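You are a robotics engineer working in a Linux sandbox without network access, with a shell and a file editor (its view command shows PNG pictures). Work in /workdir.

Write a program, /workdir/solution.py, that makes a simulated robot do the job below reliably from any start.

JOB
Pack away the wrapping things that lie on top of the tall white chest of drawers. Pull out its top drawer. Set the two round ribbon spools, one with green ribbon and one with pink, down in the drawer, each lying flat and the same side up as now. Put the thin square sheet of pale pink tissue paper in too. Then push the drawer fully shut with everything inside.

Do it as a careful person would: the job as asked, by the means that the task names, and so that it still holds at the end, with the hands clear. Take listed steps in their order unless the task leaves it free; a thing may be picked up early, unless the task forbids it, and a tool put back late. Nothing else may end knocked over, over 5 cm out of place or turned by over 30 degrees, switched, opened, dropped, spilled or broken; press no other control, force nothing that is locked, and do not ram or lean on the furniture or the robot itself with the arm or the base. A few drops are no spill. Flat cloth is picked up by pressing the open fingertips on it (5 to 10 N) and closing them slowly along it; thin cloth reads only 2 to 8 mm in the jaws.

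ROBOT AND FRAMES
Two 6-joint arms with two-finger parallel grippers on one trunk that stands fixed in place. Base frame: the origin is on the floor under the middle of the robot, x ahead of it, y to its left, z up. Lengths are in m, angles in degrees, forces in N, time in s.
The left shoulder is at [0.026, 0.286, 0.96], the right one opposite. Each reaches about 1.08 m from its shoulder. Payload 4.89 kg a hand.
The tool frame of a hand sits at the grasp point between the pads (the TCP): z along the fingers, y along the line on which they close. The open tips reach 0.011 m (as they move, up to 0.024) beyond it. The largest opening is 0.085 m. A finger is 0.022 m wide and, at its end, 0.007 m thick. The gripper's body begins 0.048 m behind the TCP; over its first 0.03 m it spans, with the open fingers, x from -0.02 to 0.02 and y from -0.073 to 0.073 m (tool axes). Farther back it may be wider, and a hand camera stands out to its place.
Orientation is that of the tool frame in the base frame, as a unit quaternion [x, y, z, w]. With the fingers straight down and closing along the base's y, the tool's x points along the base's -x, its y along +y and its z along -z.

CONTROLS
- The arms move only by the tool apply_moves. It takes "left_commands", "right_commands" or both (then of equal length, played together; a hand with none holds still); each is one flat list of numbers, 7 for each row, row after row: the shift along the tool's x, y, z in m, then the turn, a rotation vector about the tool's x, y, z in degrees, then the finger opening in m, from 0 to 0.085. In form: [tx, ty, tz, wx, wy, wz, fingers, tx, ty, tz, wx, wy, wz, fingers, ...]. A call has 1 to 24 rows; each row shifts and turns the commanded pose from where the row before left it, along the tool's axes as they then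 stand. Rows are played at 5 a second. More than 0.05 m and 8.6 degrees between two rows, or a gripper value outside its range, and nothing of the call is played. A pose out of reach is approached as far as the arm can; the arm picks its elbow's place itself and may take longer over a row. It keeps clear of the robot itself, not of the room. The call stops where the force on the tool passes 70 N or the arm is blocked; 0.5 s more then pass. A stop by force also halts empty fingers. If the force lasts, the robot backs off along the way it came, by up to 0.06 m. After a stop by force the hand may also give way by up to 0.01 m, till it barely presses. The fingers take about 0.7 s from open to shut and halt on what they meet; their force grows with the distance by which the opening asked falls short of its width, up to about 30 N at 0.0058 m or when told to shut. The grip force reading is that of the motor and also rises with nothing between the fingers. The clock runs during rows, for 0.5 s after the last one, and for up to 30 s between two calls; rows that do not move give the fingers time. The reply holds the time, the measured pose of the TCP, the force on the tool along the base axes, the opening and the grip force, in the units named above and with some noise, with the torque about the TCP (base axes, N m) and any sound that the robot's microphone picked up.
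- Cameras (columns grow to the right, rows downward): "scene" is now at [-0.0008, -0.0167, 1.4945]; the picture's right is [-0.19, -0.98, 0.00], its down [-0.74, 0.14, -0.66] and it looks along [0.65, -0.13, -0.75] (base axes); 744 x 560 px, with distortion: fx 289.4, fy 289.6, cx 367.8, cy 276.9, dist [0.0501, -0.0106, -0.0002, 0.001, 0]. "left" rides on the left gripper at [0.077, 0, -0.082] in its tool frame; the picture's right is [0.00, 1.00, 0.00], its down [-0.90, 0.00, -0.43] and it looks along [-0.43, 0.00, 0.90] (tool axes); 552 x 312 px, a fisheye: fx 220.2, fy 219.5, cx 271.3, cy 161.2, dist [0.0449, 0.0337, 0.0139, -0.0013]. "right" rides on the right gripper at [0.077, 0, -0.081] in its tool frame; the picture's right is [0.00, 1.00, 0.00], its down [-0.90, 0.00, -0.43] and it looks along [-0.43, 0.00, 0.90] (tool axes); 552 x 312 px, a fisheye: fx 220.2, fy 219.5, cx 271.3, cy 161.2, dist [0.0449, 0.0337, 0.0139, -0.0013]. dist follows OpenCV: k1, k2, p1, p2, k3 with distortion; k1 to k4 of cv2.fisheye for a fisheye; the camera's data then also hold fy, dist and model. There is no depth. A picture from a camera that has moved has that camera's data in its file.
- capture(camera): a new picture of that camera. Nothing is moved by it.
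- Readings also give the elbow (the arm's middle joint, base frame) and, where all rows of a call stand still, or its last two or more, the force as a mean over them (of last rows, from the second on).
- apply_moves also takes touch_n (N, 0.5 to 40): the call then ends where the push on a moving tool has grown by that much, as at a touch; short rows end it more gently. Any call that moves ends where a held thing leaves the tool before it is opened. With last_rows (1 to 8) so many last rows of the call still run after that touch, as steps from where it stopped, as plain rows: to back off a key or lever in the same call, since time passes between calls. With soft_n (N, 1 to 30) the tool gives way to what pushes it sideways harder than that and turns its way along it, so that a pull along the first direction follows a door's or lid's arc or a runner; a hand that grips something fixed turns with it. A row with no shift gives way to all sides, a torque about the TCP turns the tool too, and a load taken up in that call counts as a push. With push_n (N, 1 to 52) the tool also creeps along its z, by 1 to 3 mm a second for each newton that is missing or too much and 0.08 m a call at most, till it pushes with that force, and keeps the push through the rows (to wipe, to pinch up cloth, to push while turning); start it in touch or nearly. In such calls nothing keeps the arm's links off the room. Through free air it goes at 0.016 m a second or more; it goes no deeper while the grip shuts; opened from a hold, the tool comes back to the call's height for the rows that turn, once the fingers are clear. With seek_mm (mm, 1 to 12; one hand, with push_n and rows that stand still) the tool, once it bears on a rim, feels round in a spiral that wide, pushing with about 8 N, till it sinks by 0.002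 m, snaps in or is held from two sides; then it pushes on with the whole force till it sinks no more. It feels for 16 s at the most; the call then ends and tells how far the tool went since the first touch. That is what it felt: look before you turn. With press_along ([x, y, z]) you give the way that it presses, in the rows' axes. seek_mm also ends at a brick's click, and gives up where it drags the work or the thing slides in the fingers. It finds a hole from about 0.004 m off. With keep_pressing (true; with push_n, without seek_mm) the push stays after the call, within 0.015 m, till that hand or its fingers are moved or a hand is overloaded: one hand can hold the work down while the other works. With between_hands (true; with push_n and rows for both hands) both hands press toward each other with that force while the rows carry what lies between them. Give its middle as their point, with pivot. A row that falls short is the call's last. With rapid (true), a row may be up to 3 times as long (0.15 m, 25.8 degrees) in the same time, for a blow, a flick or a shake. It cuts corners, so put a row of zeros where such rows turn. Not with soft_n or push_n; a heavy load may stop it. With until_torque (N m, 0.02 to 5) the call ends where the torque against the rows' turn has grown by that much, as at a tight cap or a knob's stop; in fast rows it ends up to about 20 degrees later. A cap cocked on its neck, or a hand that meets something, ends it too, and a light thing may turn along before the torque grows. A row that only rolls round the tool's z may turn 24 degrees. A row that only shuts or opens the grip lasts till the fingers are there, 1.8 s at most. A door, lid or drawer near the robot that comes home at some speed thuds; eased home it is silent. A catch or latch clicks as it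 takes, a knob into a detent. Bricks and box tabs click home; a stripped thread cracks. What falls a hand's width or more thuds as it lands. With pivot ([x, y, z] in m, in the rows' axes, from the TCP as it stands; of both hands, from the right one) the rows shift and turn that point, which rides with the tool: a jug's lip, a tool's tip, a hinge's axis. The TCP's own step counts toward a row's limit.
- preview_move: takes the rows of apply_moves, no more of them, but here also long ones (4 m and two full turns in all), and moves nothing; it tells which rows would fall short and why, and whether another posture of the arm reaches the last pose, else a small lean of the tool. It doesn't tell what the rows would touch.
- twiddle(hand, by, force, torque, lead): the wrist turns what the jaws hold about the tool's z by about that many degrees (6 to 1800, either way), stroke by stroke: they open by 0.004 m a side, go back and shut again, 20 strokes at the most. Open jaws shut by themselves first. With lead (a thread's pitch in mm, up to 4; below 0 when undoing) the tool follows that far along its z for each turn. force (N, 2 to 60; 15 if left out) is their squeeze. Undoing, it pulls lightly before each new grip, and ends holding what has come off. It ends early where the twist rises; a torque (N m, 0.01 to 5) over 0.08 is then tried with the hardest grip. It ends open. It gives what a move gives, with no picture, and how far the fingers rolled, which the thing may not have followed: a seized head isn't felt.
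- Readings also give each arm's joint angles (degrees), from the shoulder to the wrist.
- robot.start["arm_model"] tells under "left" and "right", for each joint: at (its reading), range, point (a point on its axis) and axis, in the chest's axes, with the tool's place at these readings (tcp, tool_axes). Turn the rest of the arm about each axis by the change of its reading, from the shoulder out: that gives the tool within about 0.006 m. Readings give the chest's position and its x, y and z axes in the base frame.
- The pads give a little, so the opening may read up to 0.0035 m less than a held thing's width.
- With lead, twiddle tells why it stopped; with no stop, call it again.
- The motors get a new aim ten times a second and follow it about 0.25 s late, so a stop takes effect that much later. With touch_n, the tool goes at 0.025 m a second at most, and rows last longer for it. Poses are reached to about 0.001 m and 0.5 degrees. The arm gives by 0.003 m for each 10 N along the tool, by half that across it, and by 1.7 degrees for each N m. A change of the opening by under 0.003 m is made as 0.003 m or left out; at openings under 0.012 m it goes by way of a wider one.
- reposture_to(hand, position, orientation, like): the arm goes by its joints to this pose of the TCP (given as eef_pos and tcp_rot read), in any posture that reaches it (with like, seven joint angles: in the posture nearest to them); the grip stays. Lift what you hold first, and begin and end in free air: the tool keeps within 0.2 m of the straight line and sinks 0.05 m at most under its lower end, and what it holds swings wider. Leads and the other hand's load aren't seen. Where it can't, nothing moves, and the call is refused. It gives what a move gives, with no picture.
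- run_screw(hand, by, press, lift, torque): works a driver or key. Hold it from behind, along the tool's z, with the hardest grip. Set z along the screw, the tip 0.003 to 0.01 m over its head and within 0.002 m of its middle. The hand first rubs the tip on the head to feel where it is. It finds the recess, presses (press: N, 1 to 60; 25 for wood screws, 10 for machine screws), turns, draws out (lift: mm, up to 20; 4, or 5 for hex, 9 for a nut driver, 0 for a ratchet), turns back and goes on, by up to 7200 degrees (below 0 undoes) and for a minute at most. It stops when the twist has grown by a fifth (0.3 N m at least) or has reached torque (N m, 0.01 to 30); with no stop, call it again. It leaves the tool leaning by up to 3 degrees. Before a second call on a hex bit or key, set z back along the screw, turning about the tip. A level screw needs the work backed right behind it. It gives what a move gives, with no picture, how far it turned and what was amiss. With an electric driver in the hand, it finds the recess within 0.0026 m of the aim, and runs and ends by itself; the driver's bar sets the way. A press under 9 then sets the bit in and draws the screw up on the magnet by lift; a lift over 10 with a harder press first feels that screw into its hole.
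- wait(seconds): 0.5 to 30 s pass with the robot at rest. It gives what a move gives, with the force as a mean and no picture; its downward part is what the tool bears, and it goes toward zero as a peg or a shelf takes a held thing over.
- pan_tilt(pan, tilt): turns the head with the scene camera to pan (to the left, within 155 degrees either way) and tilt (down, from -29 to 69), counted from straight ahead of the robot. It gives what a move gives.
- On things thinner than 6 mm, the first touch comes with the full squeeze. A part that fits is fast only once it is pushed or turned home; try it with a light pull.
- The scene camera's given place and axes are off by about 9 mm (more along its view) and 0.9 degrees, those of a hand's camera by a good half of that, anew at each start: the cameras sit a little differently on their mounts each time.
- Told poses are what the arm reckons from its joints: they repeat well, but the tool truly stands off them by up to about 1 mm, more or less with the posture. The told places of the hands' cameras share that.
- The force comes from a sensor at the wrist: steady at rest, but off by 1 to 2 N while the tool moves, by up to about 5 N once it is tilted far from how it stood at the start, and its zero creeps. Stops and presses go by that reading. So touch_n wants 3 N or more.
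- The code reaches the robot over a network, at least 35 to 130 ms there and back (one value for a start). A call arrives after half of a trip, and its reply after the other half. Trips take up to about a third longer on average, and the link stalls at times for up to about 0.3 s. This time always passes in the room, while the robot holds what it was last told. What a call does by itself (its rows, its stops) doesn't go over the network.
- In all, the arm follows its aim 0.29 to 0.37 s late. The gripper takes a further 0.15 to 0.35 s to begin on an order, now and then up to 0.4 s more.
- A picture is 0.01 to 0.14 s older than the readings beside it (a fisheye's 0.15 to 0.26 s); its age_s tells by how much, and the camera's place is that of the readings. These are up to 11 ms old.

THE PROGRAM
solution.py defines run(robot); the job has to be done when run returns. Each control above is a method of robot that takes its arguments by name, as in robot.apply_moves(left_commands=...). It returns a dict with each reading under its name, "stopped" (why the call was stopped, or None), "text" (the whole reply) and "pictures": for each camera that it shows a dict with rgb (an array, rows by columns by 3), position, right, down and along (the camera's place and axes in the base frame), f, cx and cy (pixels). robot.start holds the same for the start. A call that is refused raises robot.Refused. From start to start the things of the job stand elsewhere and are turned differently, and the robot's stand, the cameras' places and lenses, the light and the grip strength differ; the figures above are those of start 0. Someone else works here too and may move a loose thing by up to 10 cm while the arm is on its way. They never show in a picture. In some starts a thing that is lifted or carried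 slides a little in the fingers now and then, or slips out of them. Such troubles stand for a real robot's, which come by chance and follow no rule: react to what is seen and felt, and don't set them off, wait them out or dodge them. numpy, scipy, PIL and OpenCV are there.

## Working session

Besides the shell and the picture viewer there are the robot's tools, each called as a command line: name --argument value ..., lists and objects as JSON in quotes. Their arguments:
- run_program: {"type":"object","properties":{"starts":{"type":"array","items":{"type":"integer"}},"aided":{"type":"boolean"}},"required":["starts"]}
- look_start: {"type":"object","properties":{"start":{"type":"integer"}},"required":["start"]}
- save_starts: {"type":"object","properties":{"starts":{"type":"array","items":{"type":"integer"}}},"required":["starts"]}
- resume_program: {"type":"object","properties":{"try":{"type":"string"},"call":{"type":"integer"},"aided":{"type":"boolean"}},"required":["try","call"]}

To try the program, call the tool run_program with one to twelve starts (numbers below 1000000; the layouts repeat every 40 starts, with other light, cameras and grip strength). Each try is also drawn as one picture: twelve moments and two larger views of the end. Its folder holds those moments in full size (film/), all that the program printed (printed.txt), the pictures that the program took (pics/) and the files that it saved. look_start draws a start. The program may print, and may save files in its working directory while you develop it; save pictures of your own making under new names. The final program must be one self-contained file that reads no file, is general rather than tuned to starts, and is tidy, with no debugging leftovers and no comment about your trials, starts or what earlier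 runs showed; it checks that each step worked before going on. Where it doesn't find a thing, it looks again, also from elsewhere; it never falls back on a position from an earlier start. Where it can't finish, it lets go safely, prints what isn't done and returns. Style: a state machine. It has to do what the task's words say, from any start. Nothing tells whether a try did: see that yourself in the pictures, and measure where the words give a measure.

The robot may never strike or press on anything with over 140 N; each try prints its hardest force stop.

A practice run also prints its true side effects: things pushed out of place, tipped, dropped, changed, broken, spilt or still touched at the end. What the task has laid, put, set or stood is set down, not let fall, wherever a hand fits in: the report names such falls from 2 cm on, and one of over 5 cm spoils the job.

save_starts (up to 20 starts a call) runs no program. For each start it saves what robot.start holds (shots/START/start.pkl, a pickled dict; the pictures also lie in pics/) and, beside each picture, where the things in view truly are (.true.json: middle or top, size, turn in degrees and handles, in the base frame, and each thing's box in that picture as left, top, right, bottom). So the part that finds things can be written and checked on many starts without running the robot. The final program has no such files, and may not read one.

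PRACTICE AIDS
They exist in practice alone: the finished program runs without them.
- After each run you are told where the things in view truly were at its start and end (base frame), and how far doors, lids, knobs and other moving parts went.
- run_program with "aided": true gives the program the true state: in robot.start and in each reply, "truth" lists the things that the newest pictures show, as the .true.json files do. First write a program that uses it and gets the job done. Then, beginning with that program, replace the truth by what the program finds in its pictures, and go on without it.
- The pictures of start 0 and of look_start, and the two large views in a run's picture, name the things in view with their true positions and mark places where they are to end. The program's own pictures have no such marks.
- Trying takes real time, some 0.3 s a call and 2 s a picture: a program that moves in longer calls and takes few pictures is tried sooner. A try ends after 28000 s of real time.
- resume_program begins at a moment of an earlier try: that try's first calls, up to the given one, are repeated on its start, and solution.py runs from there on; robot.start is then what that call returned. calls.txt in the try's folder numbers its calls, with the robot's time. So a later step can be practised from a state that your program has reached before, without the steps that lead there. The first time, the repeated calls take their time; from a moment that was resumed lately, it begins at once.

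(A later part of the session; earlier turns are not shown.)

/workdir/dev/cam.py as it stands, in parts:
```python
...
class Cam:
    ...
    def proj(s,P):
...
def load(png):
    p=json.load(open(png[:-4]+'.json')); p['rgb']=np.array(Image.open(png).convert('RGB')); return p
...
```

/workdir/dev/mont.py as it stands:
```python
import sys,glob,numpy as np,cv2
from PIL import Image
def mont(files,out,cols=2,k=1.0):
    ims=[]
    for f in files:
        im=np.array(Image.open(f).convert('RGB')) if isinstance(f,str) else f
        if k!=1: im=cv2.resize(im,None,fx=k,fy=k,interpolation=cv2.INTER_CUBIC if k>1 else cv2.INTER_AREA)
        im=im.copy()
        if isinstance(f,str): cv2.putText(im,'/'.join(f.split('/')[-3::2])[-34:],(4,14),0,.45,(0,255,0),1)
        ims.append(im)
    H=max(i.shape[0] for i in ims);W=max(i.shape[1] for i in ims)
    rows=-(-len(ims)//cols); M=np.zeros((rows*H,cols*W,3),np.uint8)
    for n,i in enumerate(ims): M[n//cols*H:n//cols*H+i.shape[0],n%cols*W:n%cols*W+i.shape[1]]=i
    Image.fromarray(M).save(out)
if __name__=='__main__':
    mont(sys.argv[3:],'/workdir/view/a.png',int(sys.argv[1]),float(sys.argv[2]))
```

View /workdir/view/a.png

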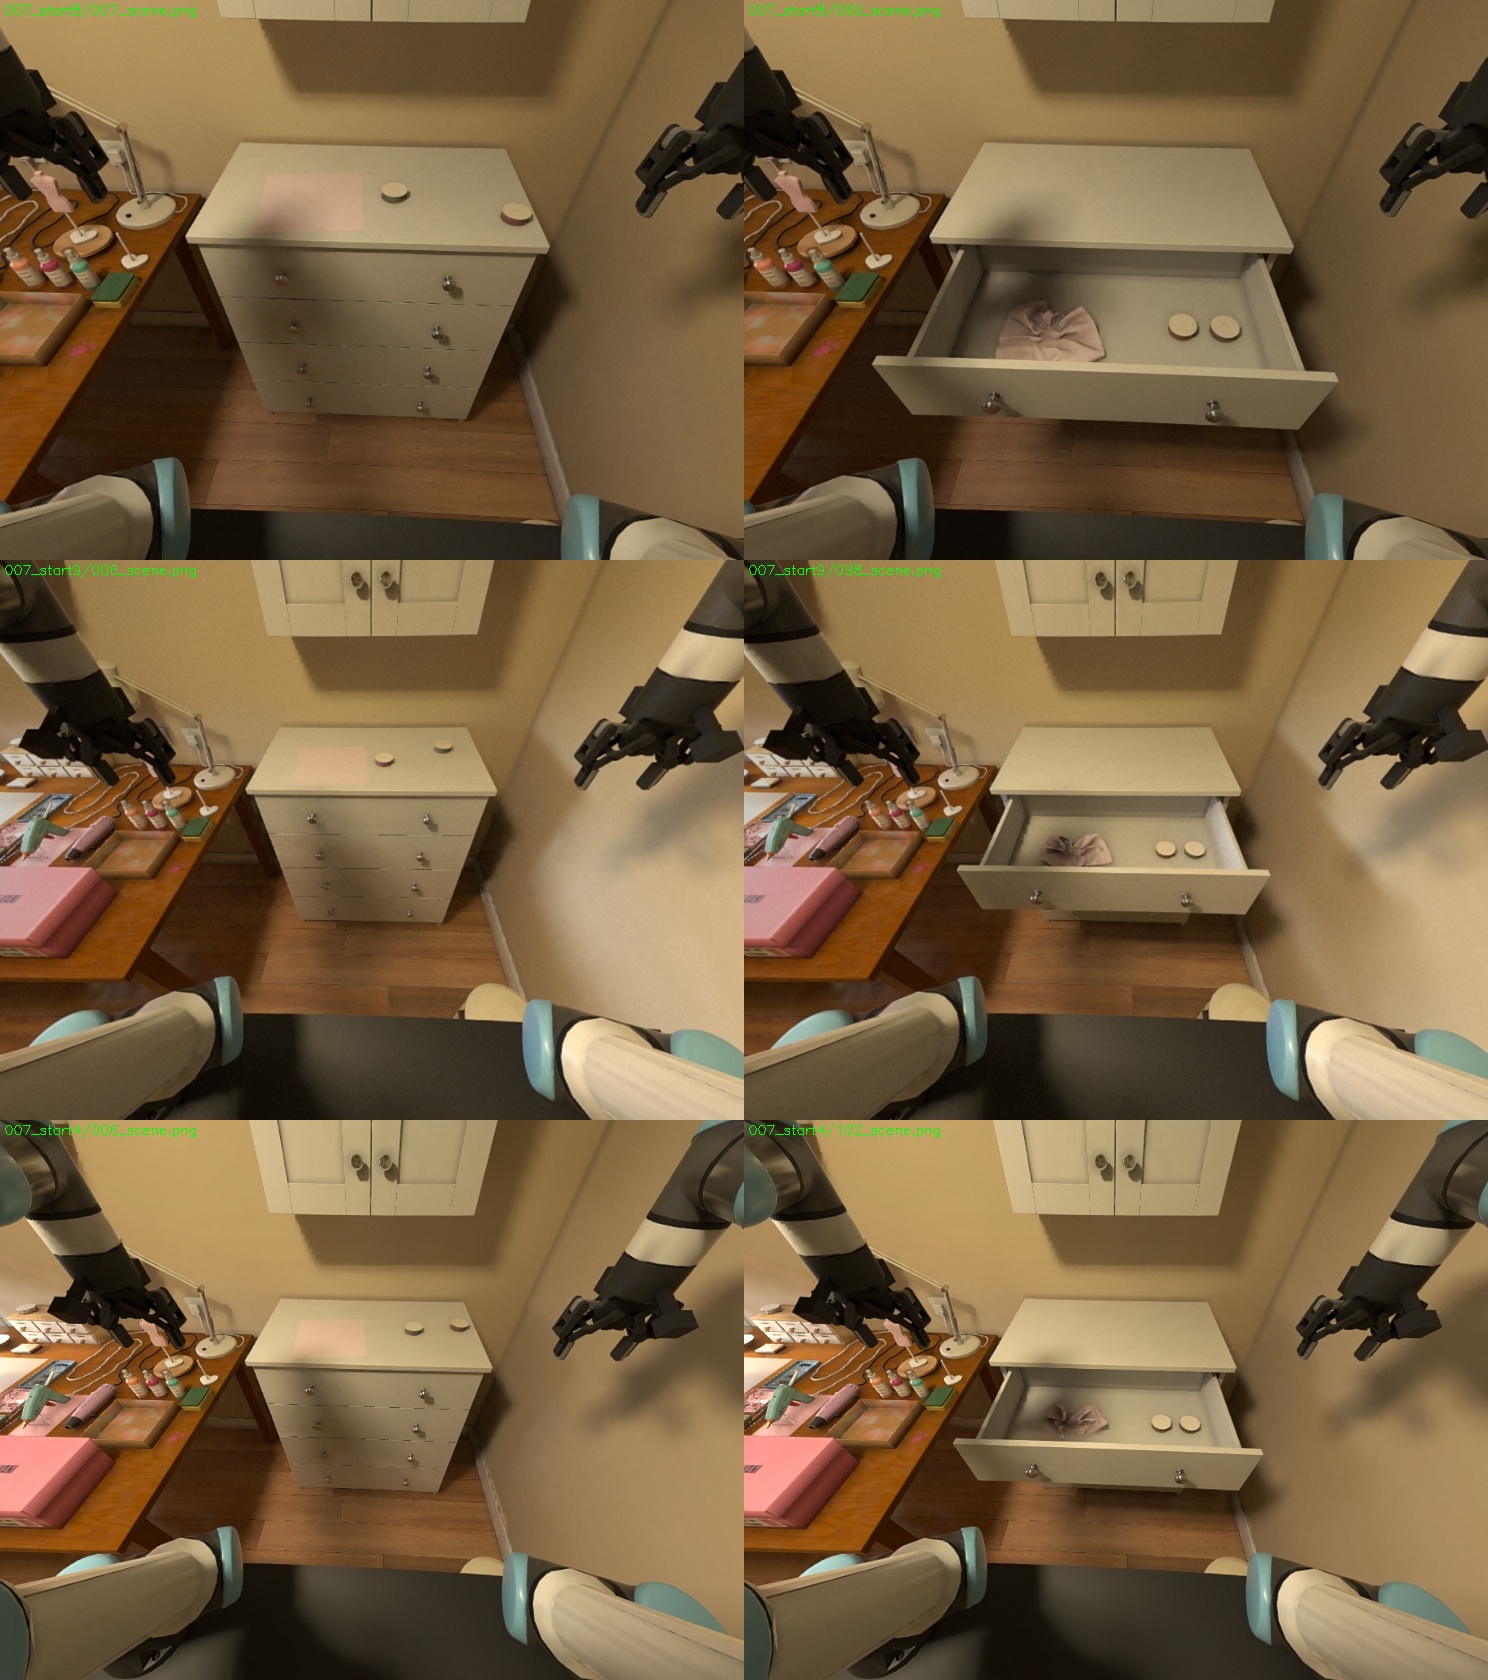

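```bash
cd /workdir/dev; cat > data.py <<'EOF'
import json,glob,numpy as np
from cam import *
def recs(run):
    L=json.load(open(run+'/log.json')); F=[f for f in sorted(glob.glob(run+'/pics/*.png')) if '/000_' not in f]
    assert len(L)==len(F),(run,len(L),len(F))
    for l,f in zip(L,F): l['file']=f; l['run']=run
    return L
def runs(pat='0*'): return [r for r in sorted(glob.glob('/workdir/runs/'+pat)) if glob.glob(r+'/log.json')]
def th(r,key):
    t=[x for x in r['truth'] if key in x['name']]
    return t[0] if t else None
def chest_of(R):
    D=th([r for r in R if r['label']=='survey'][0],'chest drawer'); return np.mean(D['handles'],0)
EOF
python3 - <<'EOF'
from data import *
from mont import mont
ims=[]
for run in runs()[:12:2]:
    R=recs(run)
    for lab,i,key in (('spool0',0,'green'),('spool1',-1,'pink ribbon'),('placed',1,'pink ribbon')):
        r=[r for r in R if r['label']==lab][i]; c=Cam(load(r['file'])); u,v=c.proj(th(r,key)['centre']).astype(int)
        ims.append(cv2.resize(c.rgb[v-45:v+45,u-65:u+65],None,fx=2.5,fy=2.5,interpolation=cv2.INTER_CUBIC))
    r=[r for r in R if r['label']=='knob1'][0]; ims.append(cv2.resize(load(r['file'])['rgb'][130:220,205:335],None,fx=2.5,fy=2.5,interpolation=cv2.INTER_CUBIC))
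mont(ims,'../view/a.png',4,1)
EOF
```

```text
(no output)
```

View /workdir/view/a.png

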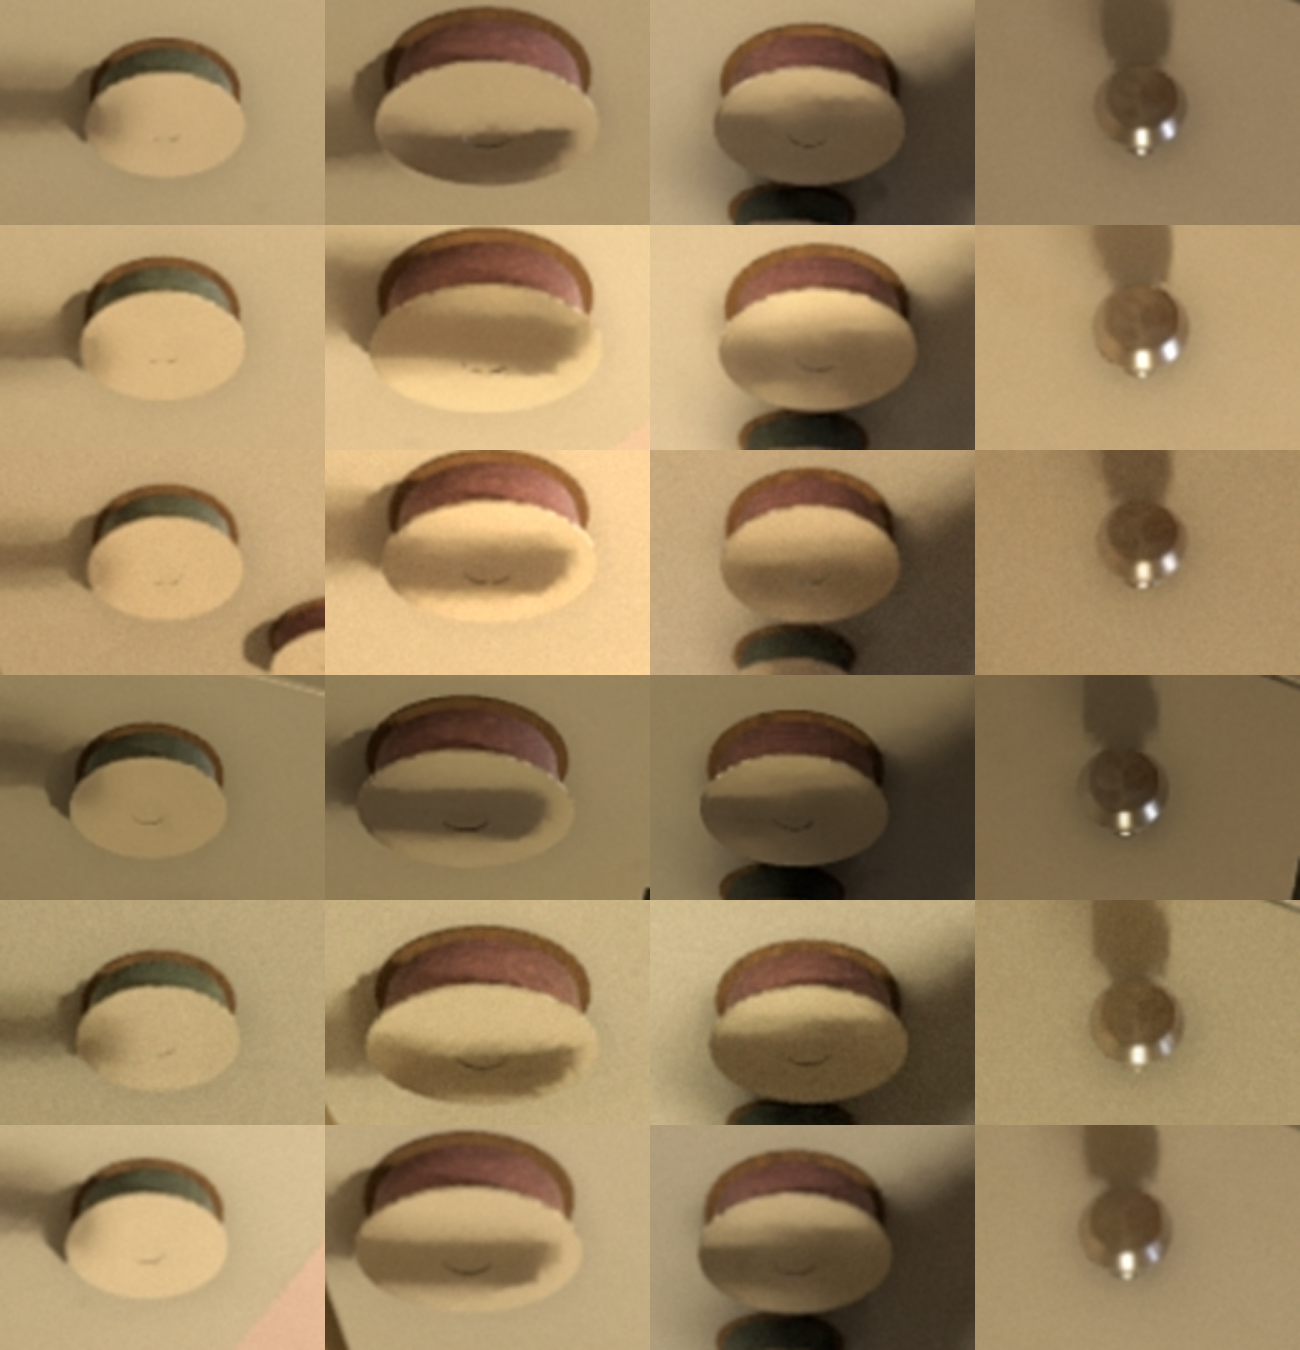

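```bash
cd /workdir/dev; python3 - <<'EOF'
from data import *
from mont import mont
A=[];B=[];C=[]
for run in runs():
    R=recs(run); K=chest_of(R); c=Cam(load([r for r in R if r['label']=='survey'][0]['file']))
    def rect(c,P):
        uv=c.proj(P).astype(np.float32); return cv2.remap(c.rgb,uv[...,0],uv[...,1],cv2.INTER_CUBIC).astype(float)
    Y,Z=np.meshgrid(np.arange(.45,-.45,-.002),np.arange(1.0,-.05,-.002)); A.append(rect(c,np.stack([0*Y+K[0]+.024,Y+K[1],Z],-1)))
    Y,X=np.meshgrid(np.arange(.45,-.45,-.002),np.arange(.55,-.5,-.002)); B.append(rect(c,np.stack([X+K[0],Y+K[1],0*Y+.95],-1)))
    c=Cam(load([r for r in R if r['label']=='choose'][0]['file']))
    C.append(rect(c,np.stack([X+K[0],Y+K[1],0*Y+.92],-1)))
ims=[np.mean(a,0).astype(np.uint8) for a in (A,B,C)]
for im in ims:
    for k in range(0,525,25): cv2.line(im,(0,k),(8 if k%50 else 16,k),(255,255,0),1)
    for k in range(0,450,25): cv2.line(im,(k,0),(k,8),(255,255,0),1)
mont(ims,'../view/a.png',3,1.2)
EOF
```

```text
(no output)
```

View /workdir/view/a.png

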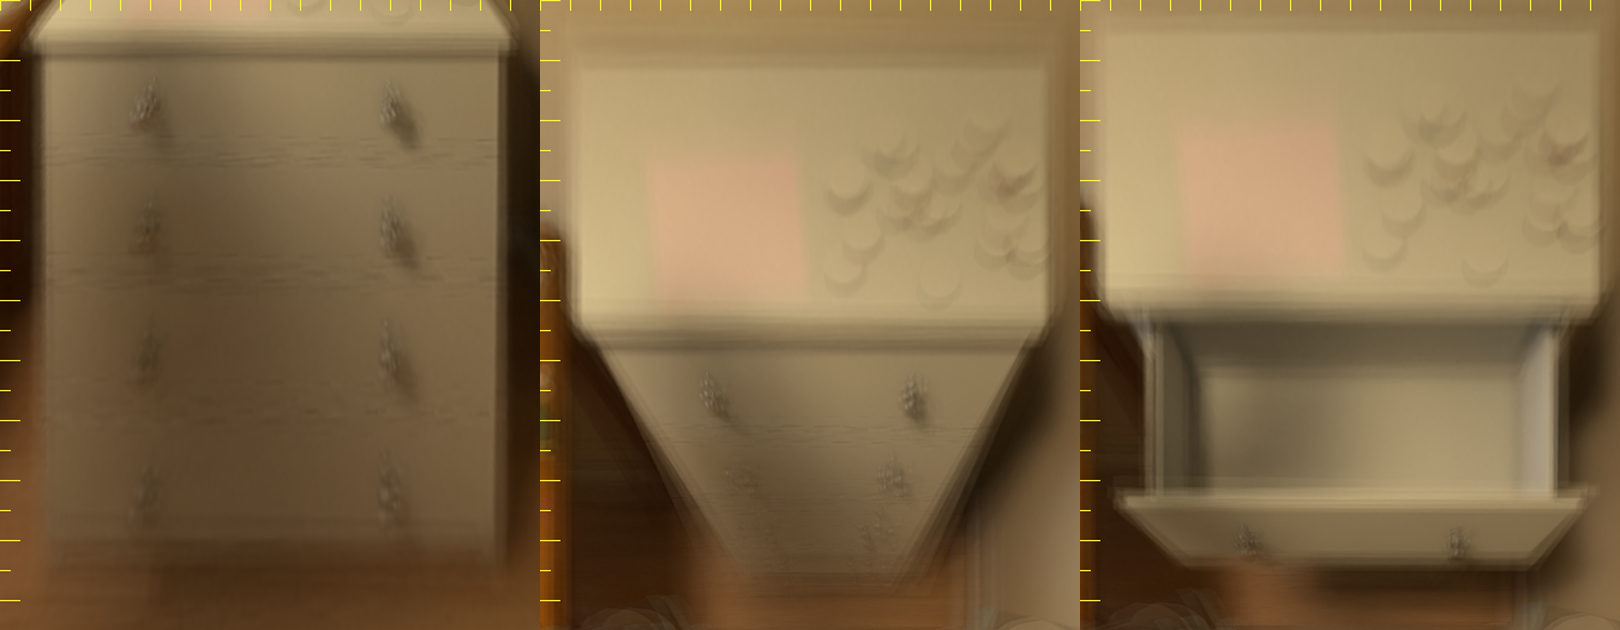

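```bash
cd /workdir/dev; cat > vis.py <<'EOF'
import copy
from dataclasses import dataclass

import cv2
import numpy as np
from scipy.optimize import least_squares
from scipy.spatial.transform import Rotation

X, Y, Z = np.eye(3)

TOP_Z = 0.95
TOP_FRONT, TOP_BACK, TOP_HALF = -0.006, 0.44, 0.40
FACE_HALF, FACE_LOW = 0.383, 0.08
KNOB = np.array([-0.016, -0.201, 0.831])
KNOB_RADIUS = 0.0168
FLOOR_Z = 0.769
SPOOL_RADIUS, SPOOL_HEIGHT = 0.032, 0.02


class Frame:
    """A rigid placement: maps its own coordinates to those of its parent."""

    def __init__(self, origin, rotation):
        self.origin, self.rotation = np.asarray(origin, float), rotation

    def __call__(self, points):
        return np.asarray(points, float) @ self.rotation.as_matrix().T + self.origin

    def __mul__(self, other):
        return Frame(self(other.origin), self.rotation * other.rotation)

    def inverse(self):
        back = self.rotation.inv()
        return Frame(-back.apply(self.origin), back)


def turn(axis, degrees):
    return Rotation.from_rotvec(np.asarray(axis) * degrees, degrees=True)


def grid(*axes):
    return np.stack(np.meshgrid(*axes, indexing="ij"), -1).astype(float)


def line(start, end, count):
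    return np.linspace(np.asarray(start, float), np.asarray(end, float), count)


def unit(vectors):
    return vectors / (np.linalg.norm(vectors, axis=-1, keepdims=True) + 1e-12)


class View:
    """A picture, as logarithms of its colours, and the placement of its camera."""

    def __init__(self, picture):
        axes = np.array([picture["right"], picture["down"], picture["along"]], float)
        self.camera = Frame(picture["position"], Rotation.from_matrix(axes.T))
        self.focal = np.array([picture["f"], picture.get("fy", picture["f"])])
        self.centre = np.array([picture["cx"], picture["cy"]])
        self.dist = np.asarray(picture["dist"], float)
        self.fisheye = picture.get("model") == "fisheye"
        rgb = np.asarray(picture["rgb"], np.float32)[..., :3]
        self.colour = np.log(cv2.GaussianBlur(rgb, (0, 0), 0.7) + 4.0)
        self.light = np.ascontiguousarray(self.colour[..., 1])

    def placed(self, camera):
        other = copy.copy(self)
        other.camera = camera
        return other

    def pixels(self, points):
        q = self.camera.inverse()(points)
        k = self.dist
        if self.fisheye:
            r = np.hypot(q[..., 0], q[..., 1]) + 1e-12
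            a = np.arctan2(r, q[..., 2])
            bent = a * np.polyval([k[3], k[2], k[1], k[0], 1.0], a * a)
            flat = q[..., :2] * (bent / r)[..., None]
        else:
            flat = np.clip(q[..., :2] / np.maximum(q[..., 2:], 1e-3), -2.0, 2.0)
            r2 = (flat ** 2).sum(-1, keepdims=True)
            skew = np.array([k[3], k[2]])
            gain = np.polyval([k[4], k[1], k[0], 1.0], r2) + 2 * (flat @ skew)[..., None]
            flat = flat * gain + r2 * skew
        return flat * self.focal + self.centre

    def read(self, image, pixels):
        """The image's values at these pixels; NaN outside the picture."""
        flat = np.asarray(pixels, np.float32).reshape(-1, 2)
        rows = np.resize(flat, (-(-len(flat) // 1024), 1024, 2))
        values = cv2.remap(image, rows, None, cv2.INTER_LINEAR, borderValue=(np.nan,) * 4)
        values = values.reshape((-1,) + image.shape[2:])[:len(flat)]
        return values.reshape(pixels.shape[:-1] + image.shape[2:])

    def light_at(self, points):
        return self.read(self.light, self.pixels(points))

    def colour_at(self, points):
        return self.read(self.colour, self.pixels(points))


@dataclass
class Edges:
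    """Points on edges, with the edge's direction and a direction to its darker side."""
    points: np.ndarray
    along: np.ndarray
    darker: np.ndarray

    @staticmethod
    def straight(*segments):
        parts = [(line(a, b, n), np.tile(unit(np.subtract(b, a)), (n, 1)), np.tile(side, (n, 1)))
                 for a, b, n, side in segments]
        return Edges(*(np.concatenate(column) for column in zip(*parts)))


def fit_edges(view, edges, pixels_of, guess, spread, reaches, least_step=0.02):
    """Adjusts the parameters of pixels_of(parameters, points) till the edges lie on the picture's.

    Returns the parameters and the share of the edge points that found their edge.
    """
    guess = np.asarray(guess, float)
    now = guess
    for reach in reaches:
        at = pixels_of(now, edges.points)
        along = unit(pixels_of(now, edges.points + 1e-3 * edges.along) - at)
        normal = np.stack([-along[:, 1], along[:, 0]], -1)
        darker = pixels_of(now, edges.points + 1e-3 * edges.darker) - at
        normal *= np.sign((normal * darker).sum(-1, keepdims=True))
        offsets = np.arange(-reach - 0.75, reach + 0.76, 0.25)
        across = at[:, None] + offsets[:, None] * normal[:, None]
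        profile = np.exp(sum(view.read(view.light, across + s * along[:, None]) for s in (-1, 0, 1)) / 3)
        drop = np.nan_to_num((profile[:, :-6] - profile[:, 6:]) / profile.mean(1, keepdims=True))
        best = drop.argmax(1)
        seen = (drop.max(1) > least_step) & (best > 0) & (best < drop.shape[1] - 1)
        if seen.sum() < 8:
            return now, 0.0
        found = at + offsets[3:-3][best, None] * normal

        def gaps(parameters):
            return ((pixels_of(parameters, edges.points) - found) * normal).sum(-1)[seen]

        weight = np.ones(seen.sum())
        for _ in range(3):
            now = least_squares(lambda p: np.r_[weight * gaps(p), (p - guess) / spread], now,
                                x_scale=spread, method="lm").x
            weight = 1 / np.sqrt(1 + (gaps(now) / (0.25 * reach)) ** 2)
    return now, float((np.abs(gaps(now)) < 1.2).sum() / len(seen))


def chest_outline():
    front, back, half, top = TOP_FRONT, TOP_BACK, TOP_HALF, TOP_Z
    return Edges.straight(
        ((front, half - 0.02, top), (front, 0.02 - half, top), 30, -Z),
        ((back, half - 0.02, top), (back, 0.02 - half, top), 24, X),
        ((front + 0.02, half, top), (back - 0.02, half, top), 16, Y),
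        ((front + 0.02, -half, top), (back - 0.02, -half, top), 16, -Y),
        ((0, FACE_HALF, top - 0.06), (0, FACE_HALF, FACE_LOW + 0.03), 20, Y),
        ((0, -FACE_HALF, top - 0.06), (0, -FACE_HALF, FACE_LOW + 0.03), 20, -Y),
        ((0, FACE_HALF - 0.04, FACE_LOW), (0, 0.04 - FACE_HALF, FACE_LOW), 16, -Z))


def find_chest(view):
    """The chest in the base frame, the camera in the chest's frame, and how well they fit."""
    edges = chest_outline()
    places = grid(np.arange(0.45, 1.05, 0.015), np.arange(-0.4, 0.41, 0.015), [0.0]).reshape(-1, 1, 3)
    margin = 0.018 * edges.darker[::2]
    starts = []
    for yaw in np.arange(-21, 22, 3):
        inner, outer = (view.light_at(places + turn(Z, yaw).apply(edges.points[::2] + s * margin))
                        for s in (-1, 1))
        score = np.clip(np.nan_to_num(inner - outer), -0.2, 0.2).mean(1)
        starts.append((score.max(), *places[score.argmax(), 0, :2], yaw))

    def frames(p):
        error = Frame(p[3:6], Rotation.from_rotvec(p[6:], degrees=True))
        chest = Frame([p[0], p[1], 0], turn(Z, p[2]))
        return chest, chest.inverse() * view.camera * error

    def pixels_of(p, points):
        return view.placed(frames(p)[1]).pixels(points)

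    spread = np.array([0.1, 0.1, 10, 0.006, 0.006, 0.01, 0.6, 0.6, 0.6])
    fits = [fit_edges(view, edges, pixels_of, [*start[1:], 0, 0, 0, 0, 0, 0], spread, (7, 4, 2.5, 2))
            for start in sorted(starts, reverse=True)[:3]]
    best, share = max(fits, key=lambda fit: fit[1])
    return *frames(best), share
EOF
cat > t_chest.py <<'EOF'
from data import *
import vis,time
from vis import *
from mont import mont
np.set_printoptions(precision=4,suppress=True,linewidth=150)
def draw(p,view,pts,k=2,box=None):
    im=cv2.resize(p['rgb'],None,fx=k,fy=k,interpolation=cv2.INTER_CUBIC); uv=view.pixels(pts)
    for u,v in uv.reshape(-1,2): cv2.circle(im,(int((u+.5)*k),int((v+.5)*k)),1,(255,0,0),-1)
    lo=np.maximum(((uv.reshape(-1,2).min(0)-12)*k).astype(int),0); hi=((uv.reshape(-1,2).max(0)+12)*k).astype(int)
    return im[lo[1]:hi[1],lo[0]:hi[0]]
if __name__=='__main__':
  ims=[]
  for run in runs():
    R=recs(run); K=chest_of(R); p=load([r for r in R if r['label']=='survey'][0]['file']); v=View(p)
    t=time.time(); ch,cam,sh=find_chest(v)
    print(run[-12:],ch.origin[:2]-K[:2]-[.024,0],ch.rotation.as_rotvec(degrees=True)[2].round(2),round(sh,2),round(time.time()-t,1))
    ims.append(draw(p,v.placed(cam),chest_outline().points))
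  mont(ims[:2],'../view/a.png',2,1)
EOF
python3 t_chest.py
```

```text
s/006_start0 [-0.0069 -0.0002] -0.19 0.99 0.5
s/006_start1 [-0.0155  0.0019] 0.31 1.0 0.5
s/006_start2 [-0.0481 -0.0024] -0.21 0.87 0.5
s/006_start5 [-0.0526 -0.0103] -0.14 0.86 0.5
/007_start10 [-0.0021 -0.0012] 0.24 0.99 0.5
/007_start11 [-0.0022 -0.0109] -0.07 1.0 0.5
/007_start12 [-0.049   0.0025] -0.57 0.84 0.5
s/007_start4 [-0.0348  0.0042] -0.41 0.92 0.5
s/007_start6 [ 0.0051 -0.0067] -0.37 0.99 0.5
s/007_start7 [-0.0532  0.0095] -0.08 0.95 0.5
s/007_start8 [-0.0034 -0.0005] 0.02 1.0 0.5
s/007_start9 [-0.049  -0.0031] 0.41 0.93 0.5
```

View /workdir/view/a.png

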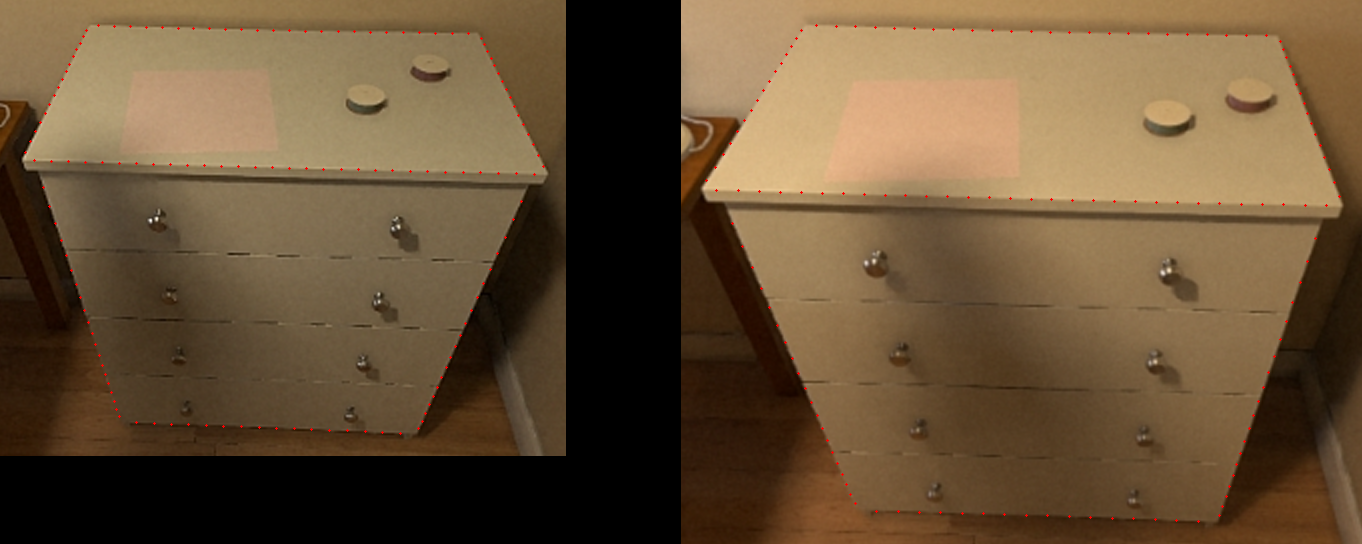

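```bash
cd /workdir/dev; python3 - <<'EOF'
import re
s=open('vis.py').read()
a=s.index('def chest_outline'); 
s=s[:a]+'''def chest_edges(with_slab):
    """The shut chest's outline, and the two close-set front edges of its top slab."""
    front, back, half, top = TOP_FRONT, TOP_BACK, TOP_HALF, TOP_Z
    outline = [
        ((back, half - 0.02, top), (back, 0.02 - half, top), 24, X),
        ((front + 0.02, half, top), (back - 0.02, half, top), 16, Y),
        ((front + 0.02, -half, top), (back - 0.02, -half, top), 16, -Y),
        ((0, FACE_HALF, top - 0.06), (0, FACE_HALF, FACE_LOW + 0.03), 20, Y),
        ((0, -FACE_HALF, top - 0.06), (0, -FACE_HALF, FACE_LOW + 0.03), 20, -Y),
        ((0, FACE_HALF - 0.04, FACE_LOW), (0, 0.04 - FACE_HALF, FACE_LOW), 20, -Z)]
    slab = [((front, half - 0.03, z), (front, 0.03 - half, z), 24, -Z) for z in (top, top - SLAB)]
    return Edges.straight(*outline, *(slab if with_slab else []))


def find_chest(view):
    """The chest in the base frame, the camera in the chest's frame, and how well they fit."""
    outline = chest_edges(False)
    places = grid(np.arange(0.45, 1.05, 0.015), np.arange(-0.4, 0.41, 0.015), [0.0]).reshape(-1, 1, 3)
    margin = 0.02 * outline.darker[::2]
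    starts = []
    for yaw in np.arange(-21, 22, 3):
        inner, outer = (view.light_at(places + turn(Z, yaw).apply(outline.points[::2] + s * margin))
                        for s in (-1, 1))
        score = np.clip(np.nan_to_num(inner - outer), -0.2, 0.2).mean(1)
        starts.append((score.max(), *places[score.argmax(), 0, :2], yaw))

    def frames(p):
        error = Frame(p[3:6], Rotation.from_rotvec(p[6:], degrees=True))
        chest = Frame([p[0], p[1], 0], turn(Z, p[2]))
        return chest, chest.inverse() * view.camera * error

    def pixels_of(p, points):
        return view.placed(frames(p)[1]).pixels(points)

    def fit(start):
        guess = np.r_[start[1:], np.zeros(6)]
        spread = np.array([0.1, 0.1, 10, 0.005, 0.005, 0.008, 0.6, 0.6, 0.6])
        rough, _ = fit_edges(view, outline, pixels_of, guess, guess, spread, (8, 4, 2.5))
        return fit_edges(view, chest_edges(True), pixels_of, rough, guess, spread, (2, 2))

    best, share = max(map(fit, sorted(starts, reverse=True)[:3]), key=lambda result: result[1])
    return *frames(best), share
'''
s=s.replace("def fit_edges(view, edges, pixels_of, guess, spread,","def fit_edges(view, edges, pixels_of, start, guess, spread,").replace("""    guess = np.asarray(guess, float)
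    now = guess
""","""    now = np.asarray(start, float)
""").replace("TOP_Z = 0.95\n","TOP_Z, SLAB = 0.95, 0.022\n")
open('vis.py','w').write(s)
EOF
python3 t_chest.py
cat > cal_chest.py <<'EOF'
from data import *
import vis
from vis import *
np.set_printoptions(precision=4,suppress=True,linewidth=150)
names=['TOP_FRONT','TOP_BACK','TOP_HALF','FACE_HALF','FACE_LOW','SLAB']
obs=[]
for run in runs():
    R=recs(run); K=chest_of(R); v=View(load([r for r in R if r['label']=='survey'][0]['file']))
    ch,cam,sh=find_chest(v); w=v.placed(cam); E=chest_edges(True)
    at=w.pixels(E.points); al=unit(w.pixels(E.points+1e-3*E.along)-at); n=np.stack([-al[:,1],al[:,0]],-1)
    n*=np.sign((n*(w.pixels(E.points+1e-3*E.darker)-at)).sum(-1,keepdims=True))
    off=np.arange(-3,3.01,.125); pr=np.exp(sum(w.read(w.light,at[:,None]+off[:,None]*n[:,None]+s*al[:,None]) for s in(-1,0,1))/3)
    d=pr[:,:-12]-pr[:,12:]; f=at+off[6:-6][d.argmax(1),None]*n
    obs.append((v,Frame([K[0]+.024,K[1],0],turn(Z,0)),f,n))
def res(p):
    for k,x in zip(names,p): setattr(vis,k,x)
    E=chest_edges(True); out=[]
    for i,(v,ch,f,n) in enumerate(obs):
        q=p[6+6*i:12+6*i]; w=v.placed(ch.inverse()*v.camera*Frame(q[:3],Rotation.from_rotvec(q[3:],degrees=True)))
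        out+=[((w.pixels(E.points)-f)*n).sum(-1)/1.0,q/[.005,.005,.008,.5,.5,.5]]
    return np.concatenate(out)
r=least_squares(res,np.r_[[getattr(vis,k) for k in names],np.zeros(6*len(obs))],loss='soft_l1',x_scale=np.r_[[.01]*6,[.01,.01,.01,1,1,1]*len(obs)])
print(dict(zip(names,r.x[:6].round(4)))); Q=r.x[6:].reshape(-1,6); print(Q.mean(0),Q.std(0)); print(np.sqrt(np.mean(res(r.x)**2)))
EOF
python3 cal_chest.py
```

```text
s/006_start0 [-0.0024 -0.0001] -0.23 0.99 0.5
{'TOP_FRONT': np.float64(-0.0123), 'TOP_BACK': np.float64(0.4381), 'TOP_HALF': np.float64(0.398), 'FACE_HALF': np.float64(0.384), 'FACE_LOW': np.float64(0.0834), 'SLAB': np.float64(0.0176)}
[-0.0021  0.0011  0.001  -0.0366  0.0338 -0.0751] [0.0028 0.0064 0.0105 0.3343 0.2876 0.3271]
0.24126596567345504Traceback (most recent call last):
  File "/workdir/dev/t_chest.py", line 17, in <module>
    ims.append(draw(p,v.placed(cam),chest_outline().points))
                                    ^^^^^^^^^^^^^
NameError: name 'chest_outline' is not defined
```

```bash
cd /workdir/dev; sed -i 's/^TOP_Z, SLAB = .*/TOP_Z, SLAB = 0.95, 0.018/; s/^TOP_FRONT, TOP_BACK, TOP_HALF = .*/TOP_FRONT, TOP_BACK, TOP_HALF = -0.012, 0.438, 0.399/; s/^FACE_HALF, FACE_LOW = .*/FACE_HALF, FACE_LOW = 0.384, 0.083/' vis.py; sed -i 's/chest_outline()/chest_edges(True)/' t_chest.py; python3 t_chest.py
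cat >> vis.py <<'EOF'


def near_rim(view, centres, angles):
    """Level unit vectors from each centre, at these angles from the way to the camera."""
    to_camera = view.camera.origin - centres
    bearing = np.arctan2(to_camera[..., 1], to_camera[..., 0])[..., None] + np.radians(angles)
    return np.stack([np.cos(bearing), np.sin(bearing), 0 * bearing], -1)


def ribbon_cues(view, feet):
    """For spools standing at these feet: how clearly the ribbon's dark band shows, and its redness."""
    rim = feet[..., None, :] + SPOOL_RADIUS * near_rim(view, feet, np.linspace(-60, 60, 7))
    ground, band, flange = (view.colour_at(rim + h * SPOOL_HEIGHT * Z) for h in (-0.45, 0.55, 1.45))
    darkness = (np.minimum(ground, flange) - band)[..., 1]
    clarity = np.sort(np.clip(np.nan_to_num(darkness, nan=-1.0), -0.3, 1.0), -1)[..., 1:5].mean(-1)
    tint = (band - flange)[..., 1:-1, :]
    return clarity, np.nan_to_num(tint[..., 0] - tint[..., 1]).mean(-1), np.nan_to_num(tint[..., 2] - tint[..., 1]).mean(-1)
EOF
cat > t_spool0.py <<'EOF'
from data import *
from vis import *
np.set_printoptions(precision=3,suppress=True,linewidth=150)
for run in runs():
    R=recs(run); K=chest_of(R); T=Frame([K[0]+.024,K[1],0],turn(Z,0)).inverse()
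    v=View(load([r for r in R if r['label']=='survey'][0]['file'])); ch,cam,sh=find_chest(v)
    for idx,z,xs,ys in ((0,TOP_Z,np.arange(.0,.42,.004),np.arange(-.385,.385,.004)),(-1,FLOOR_Z,np.arange(-.27,.03,.004),np.arange(-.315,.315,.004))):
        r=[r for r in R if r['label']=='choose'][idx]; w=View(load(r['file'])).placed(cam)
        G=grid(xs,ys,[z])[:,:,0]; c,red,blue=ribbon_cues(w,G); s=''
        for k in range(3):
            i=np.unravel_index(c.argmax(),c.shape); P=G[i]
            e={key:(P-T(th(r,key)['centre']))[:2] for key in('green','pink ribbon')}; key=min(e,key=lambda k:np.hypot(*e[k]))
            s+=' | %.2f r%+.2f b%+.2f %s'%(c[i],red[i],blue[i],key[0]+str(e[key]) if np.hypot(*e[key])<.03 else P[:2])
            c[np.linalg.norm(G-P,axis=-1)<.05]=-1
        print(run[-7:],s)
EOF
python3 t_spool0.py
```

```text
s/006_start0 [ 0.0027 -0.0004] -0.18 0.98 0.5
s/006_start1 [-0.0065  0.0016] 0.33 1.0 0.4
s/006_start2 [ 0.0003 -0.0069] 0.03 1.0 0.4
s/006_start5 [-0.0049 -0.0075] -0.23 1.0 0.4
/007_start10 [ 0.0081 -0.0017] 0.22 1.0 0.5
/007_start11 [ 0.0065 -0.0105] -0.11 1.0 0.4
/007_start12 [-0.0027 -0.0004] -0.44 1.0 0.4
s/007_start4 [0.0091 0.0005] -0.2 1.0 0.4
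s/007_start6 [ 0.0138 -0.0076] -0.3 1.0 0.5
s/007_start7 [-0.0091  0.0039] 0.3 1.0 0.4
s/007_start8 [ 0.0055 -0.0012] 0.07 1.0 0.4
s/007_start9 [-0.0037 -0.0029] 0.49 1.0 0.4
_start0  | 0.77 r+0.25 b+0.03 p[ 0.002 -0.002] | 0.67 r-0.02 b-0.07 g[-0.001 -0.002] | 0.00 r-0.00 b-0.00 [ 0.352 -0.221]
_start0  | 0.78 r+0.22 b-0.17 p[0.001 0.   ] | 0.66 r+0.06 b-0.21 g[ 0.002 -0.001] | 0.16 r+0.06 b-0.02 [-0.098  0.113]
_start1  | 0.71 r+0.23 b-0.01 p[-0.004  0.   ] | 0.61 r-0.00 b-0.08 g[-0.004  0.   ] | 0.04 r-0.02 b+0.03 [ 0.228 -0.385]
_start1  | 0.70 r+0.20 b-0.16 p[0.001 0.001] | 0.66 r+0.09 b-0.20 g[0.001 0.001] | 0.14 r-0.03 b-0.06 [-0.158  0.057]
_start2  | 0.79 r+0.26 b-0.01 p[ 0.001 -0.003] | 0.59 r-0.06 b-0.05 g[ 0.    -0.002] | 0.00 r+0.01 b-0.02 [ 0.28  -0.349]
_start2  | 0.79 r+0.23 b-0.16 p[0.002 0.   ] | 0.68 r+0.05 b-0.16 g[ 0.001 -0.001] | 0.37 r-0.00 b-0.12 [-0.146  0.061]
_start5  | 0.75 r+0.25 b+0.06 p[-0.001  0.   ] | 0.64 r-0.01 b-0.09 g[-0.004  0.003] | -0.00 r-0.00 b-0.00 [ 0.324 -0.329]
_start5  | 0.80 r+0.25 b-0.14 p[ 0.001 -0.001] | 0.69 r+0.07 b-0.18 g[0.001 0.002] | 0.19 r+0.03 b-0.05 [-0.154  0.125]
start10  | 0.68 r+0.23 b+0.05 p[0.001 0.   ] | 0.59 r+0.01 b-0.10 g[-0.005  0.003] | 0.01 r-0.00 b-0.00 [0.064 0.139]
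start10  | 0.72 r+0.20 b-0.13 p[ 0.001 -0.001] | 0.64 r+0.04 b-0.16 g[ 0.001 -0.002] | 0.16 r-0.05 b-0.03 [-0.174  0.049]
start11  | 0.67 r+0.22 b+0.04 p[-0.001  0.001] | 0.60 r-0.03 b-0.07 g[-0.002  0.   ] | 0.01 r+0.01 b-0.03 [ 0.264 -0.149]
start11  | 0.68 r+0.19 b-0.18 p[ 0.001 -0.001] | 0.56 r+0.07 b-0.19 g[0.001 0.002] | 0.25 r+0.03 b-0.01 [-0.114  0.133]
start12  | 0.73 r+0.25 b+0.03 p[-0.001 -0.002] | 0.65 r+0.01 b-0.09 g[-0.004  0.   ] | 0.01 r+0.01 b-0.02 [ 0.08  -0.305]
start12  | 0.79 r+0.23 b-0.16 p[ 0.001 -0.001] | 0.66 r+0.05 b-0.17 g[ 0.001 -0.001] | 0.15 r+0.06 b-0.10 [-0.102  0.165]
_start4  | 0.72 r+0.23 b+0.00 p[0.001 0.   ] | 0.62 r-0.03 b-0.09 g[ 0.    -0.001] | 0.00 r+0.00 b+0.00 [0.08  0.099]
_start4  | 0.68 r+0.17 b-0.15 p[0.001 0.   ] | 0.61 r+0.06 b-0.18 g[ 0.001 -0.001] | 0.15 r+0.03 b-0.04 [-0.09   0.097]
_start6  | 0.83 r+0.27 b+0.01 p[ 0.002 -0.003] | 0.66 r-0.01 b-0.14 g[-0.004  0.   ] | 0.00 r+0.00 b-0.00 [ 0.304 -0.145]
_start6  | 0.81 r+0.25 b-0.13 p[0.004 0.   ] | 0.69 r+0.03 b-0.18 g[ 0.001 -0.001] | 0.16 r+0.02 b-0.01 [-0.126  0.133]
_start7  | 0.73 r-0.00 b-0.13 g[0.001 0.   ] | 0.69 r+0.23 b-0.02 p[ 0.001 -0.001] | 0.01 r+0.01 b-0.02 [ 0.228 -0.237]
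_start7  | 0.62 r+0.16 b-0.15 p[0.001 0.   ] | 0.60 r+0.05 b-0.13 g[ 0.001 -0.001] | 0.19 r+0.10 b-0.09 [-0.086  0.109]
_start8  | 0.79 r+0.26 b+0.01 p[-0.001  0.001] | 0.69 r-0.03 b-0.09 g[-0.001 -0.001] | 0.01 r-0.03 b-0.03 [0.032 0.179]
_start8  | 0.67 r+0.20 b-0.09 p[ 0.004 -0.002] | 0.63 r+0.05 b-0.13 g[ 0.    -0.001] | 0.16 r-0.00 b-0.03 [-0.174  0.029]
_start9  | 0.67 r+0.23 b-0.03 p[ 0.003 -0.002] | 0.50 r-0.05 b-0.04 g[0.002 0.   ] | 0.01 r+0.02 b-0.03 [ 0.248 -0.321]
_start9  | 0.62 r+0.18 b-0.15 p[ 0.001 -0.001] | 0.55 r+0.07 b-0.16 g[ 0.001 -0.001] | 0.17 r+0.05 b-0.04 [-0.094  0.185]
```

```bash
cd /workdir/dev; cat > t_fing.py <<'EOF'
from data import *
from vis import *
from mont import mont
np.set_printoptions(precision=4,suppress=True,linewidth=150)
ims=[]
for run in runs()[:4]:
    R=recs(run); r=[r for r in R if r['label']=='knob1'][0]; p=load(r['file']); v=View(p)
    tool=Frame(r['last']['right_eef_pos'],Rotation.from_quat(r['last']['right_tcp_rot']))
    w=v.placed(tool.inverse()*v.camera); print(w.camera.origin)
    k=5; im=cv2.resize((255*(p['rgb']/255.)**.6).astype(np.uint8),None,fx=k,fy=k,interpolation=cv2.INTER_CUBIC)
    for s in(1,-1):
        for a,b in [((.011,.0425,.011),(.011,.0495,.011)),((.011,.0425,.011),(-.011,.0425,.011)),((-.011,.0425,.011),(-.011,.0425,-.025)),((.011,.0495,.011),(.011,.0495,-.025))]:
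            for u,vv in w.pixels(line(a,b,8)*[1,s,1]): cv2.circle(im,(int((u+.5)*k),int((vv+.5)*k)),2,(255,0,0),-1)
    ims.append(np.hstack([im[190*k:290*k,130*k:210*k],im[190*k:290*k,335*k:415*k]]))
mont(ims,'../view/a.png',2,.8)
EOF
python3 t_fing.py
```

```text
[ 0.0772 -0.0004 -0.0819]
[ 0.077  -0.0008 -0.081 ]
[ 0.0759 -0.0002 -0.0816]
[ 0.0761  0.0004 -0.0811]
```

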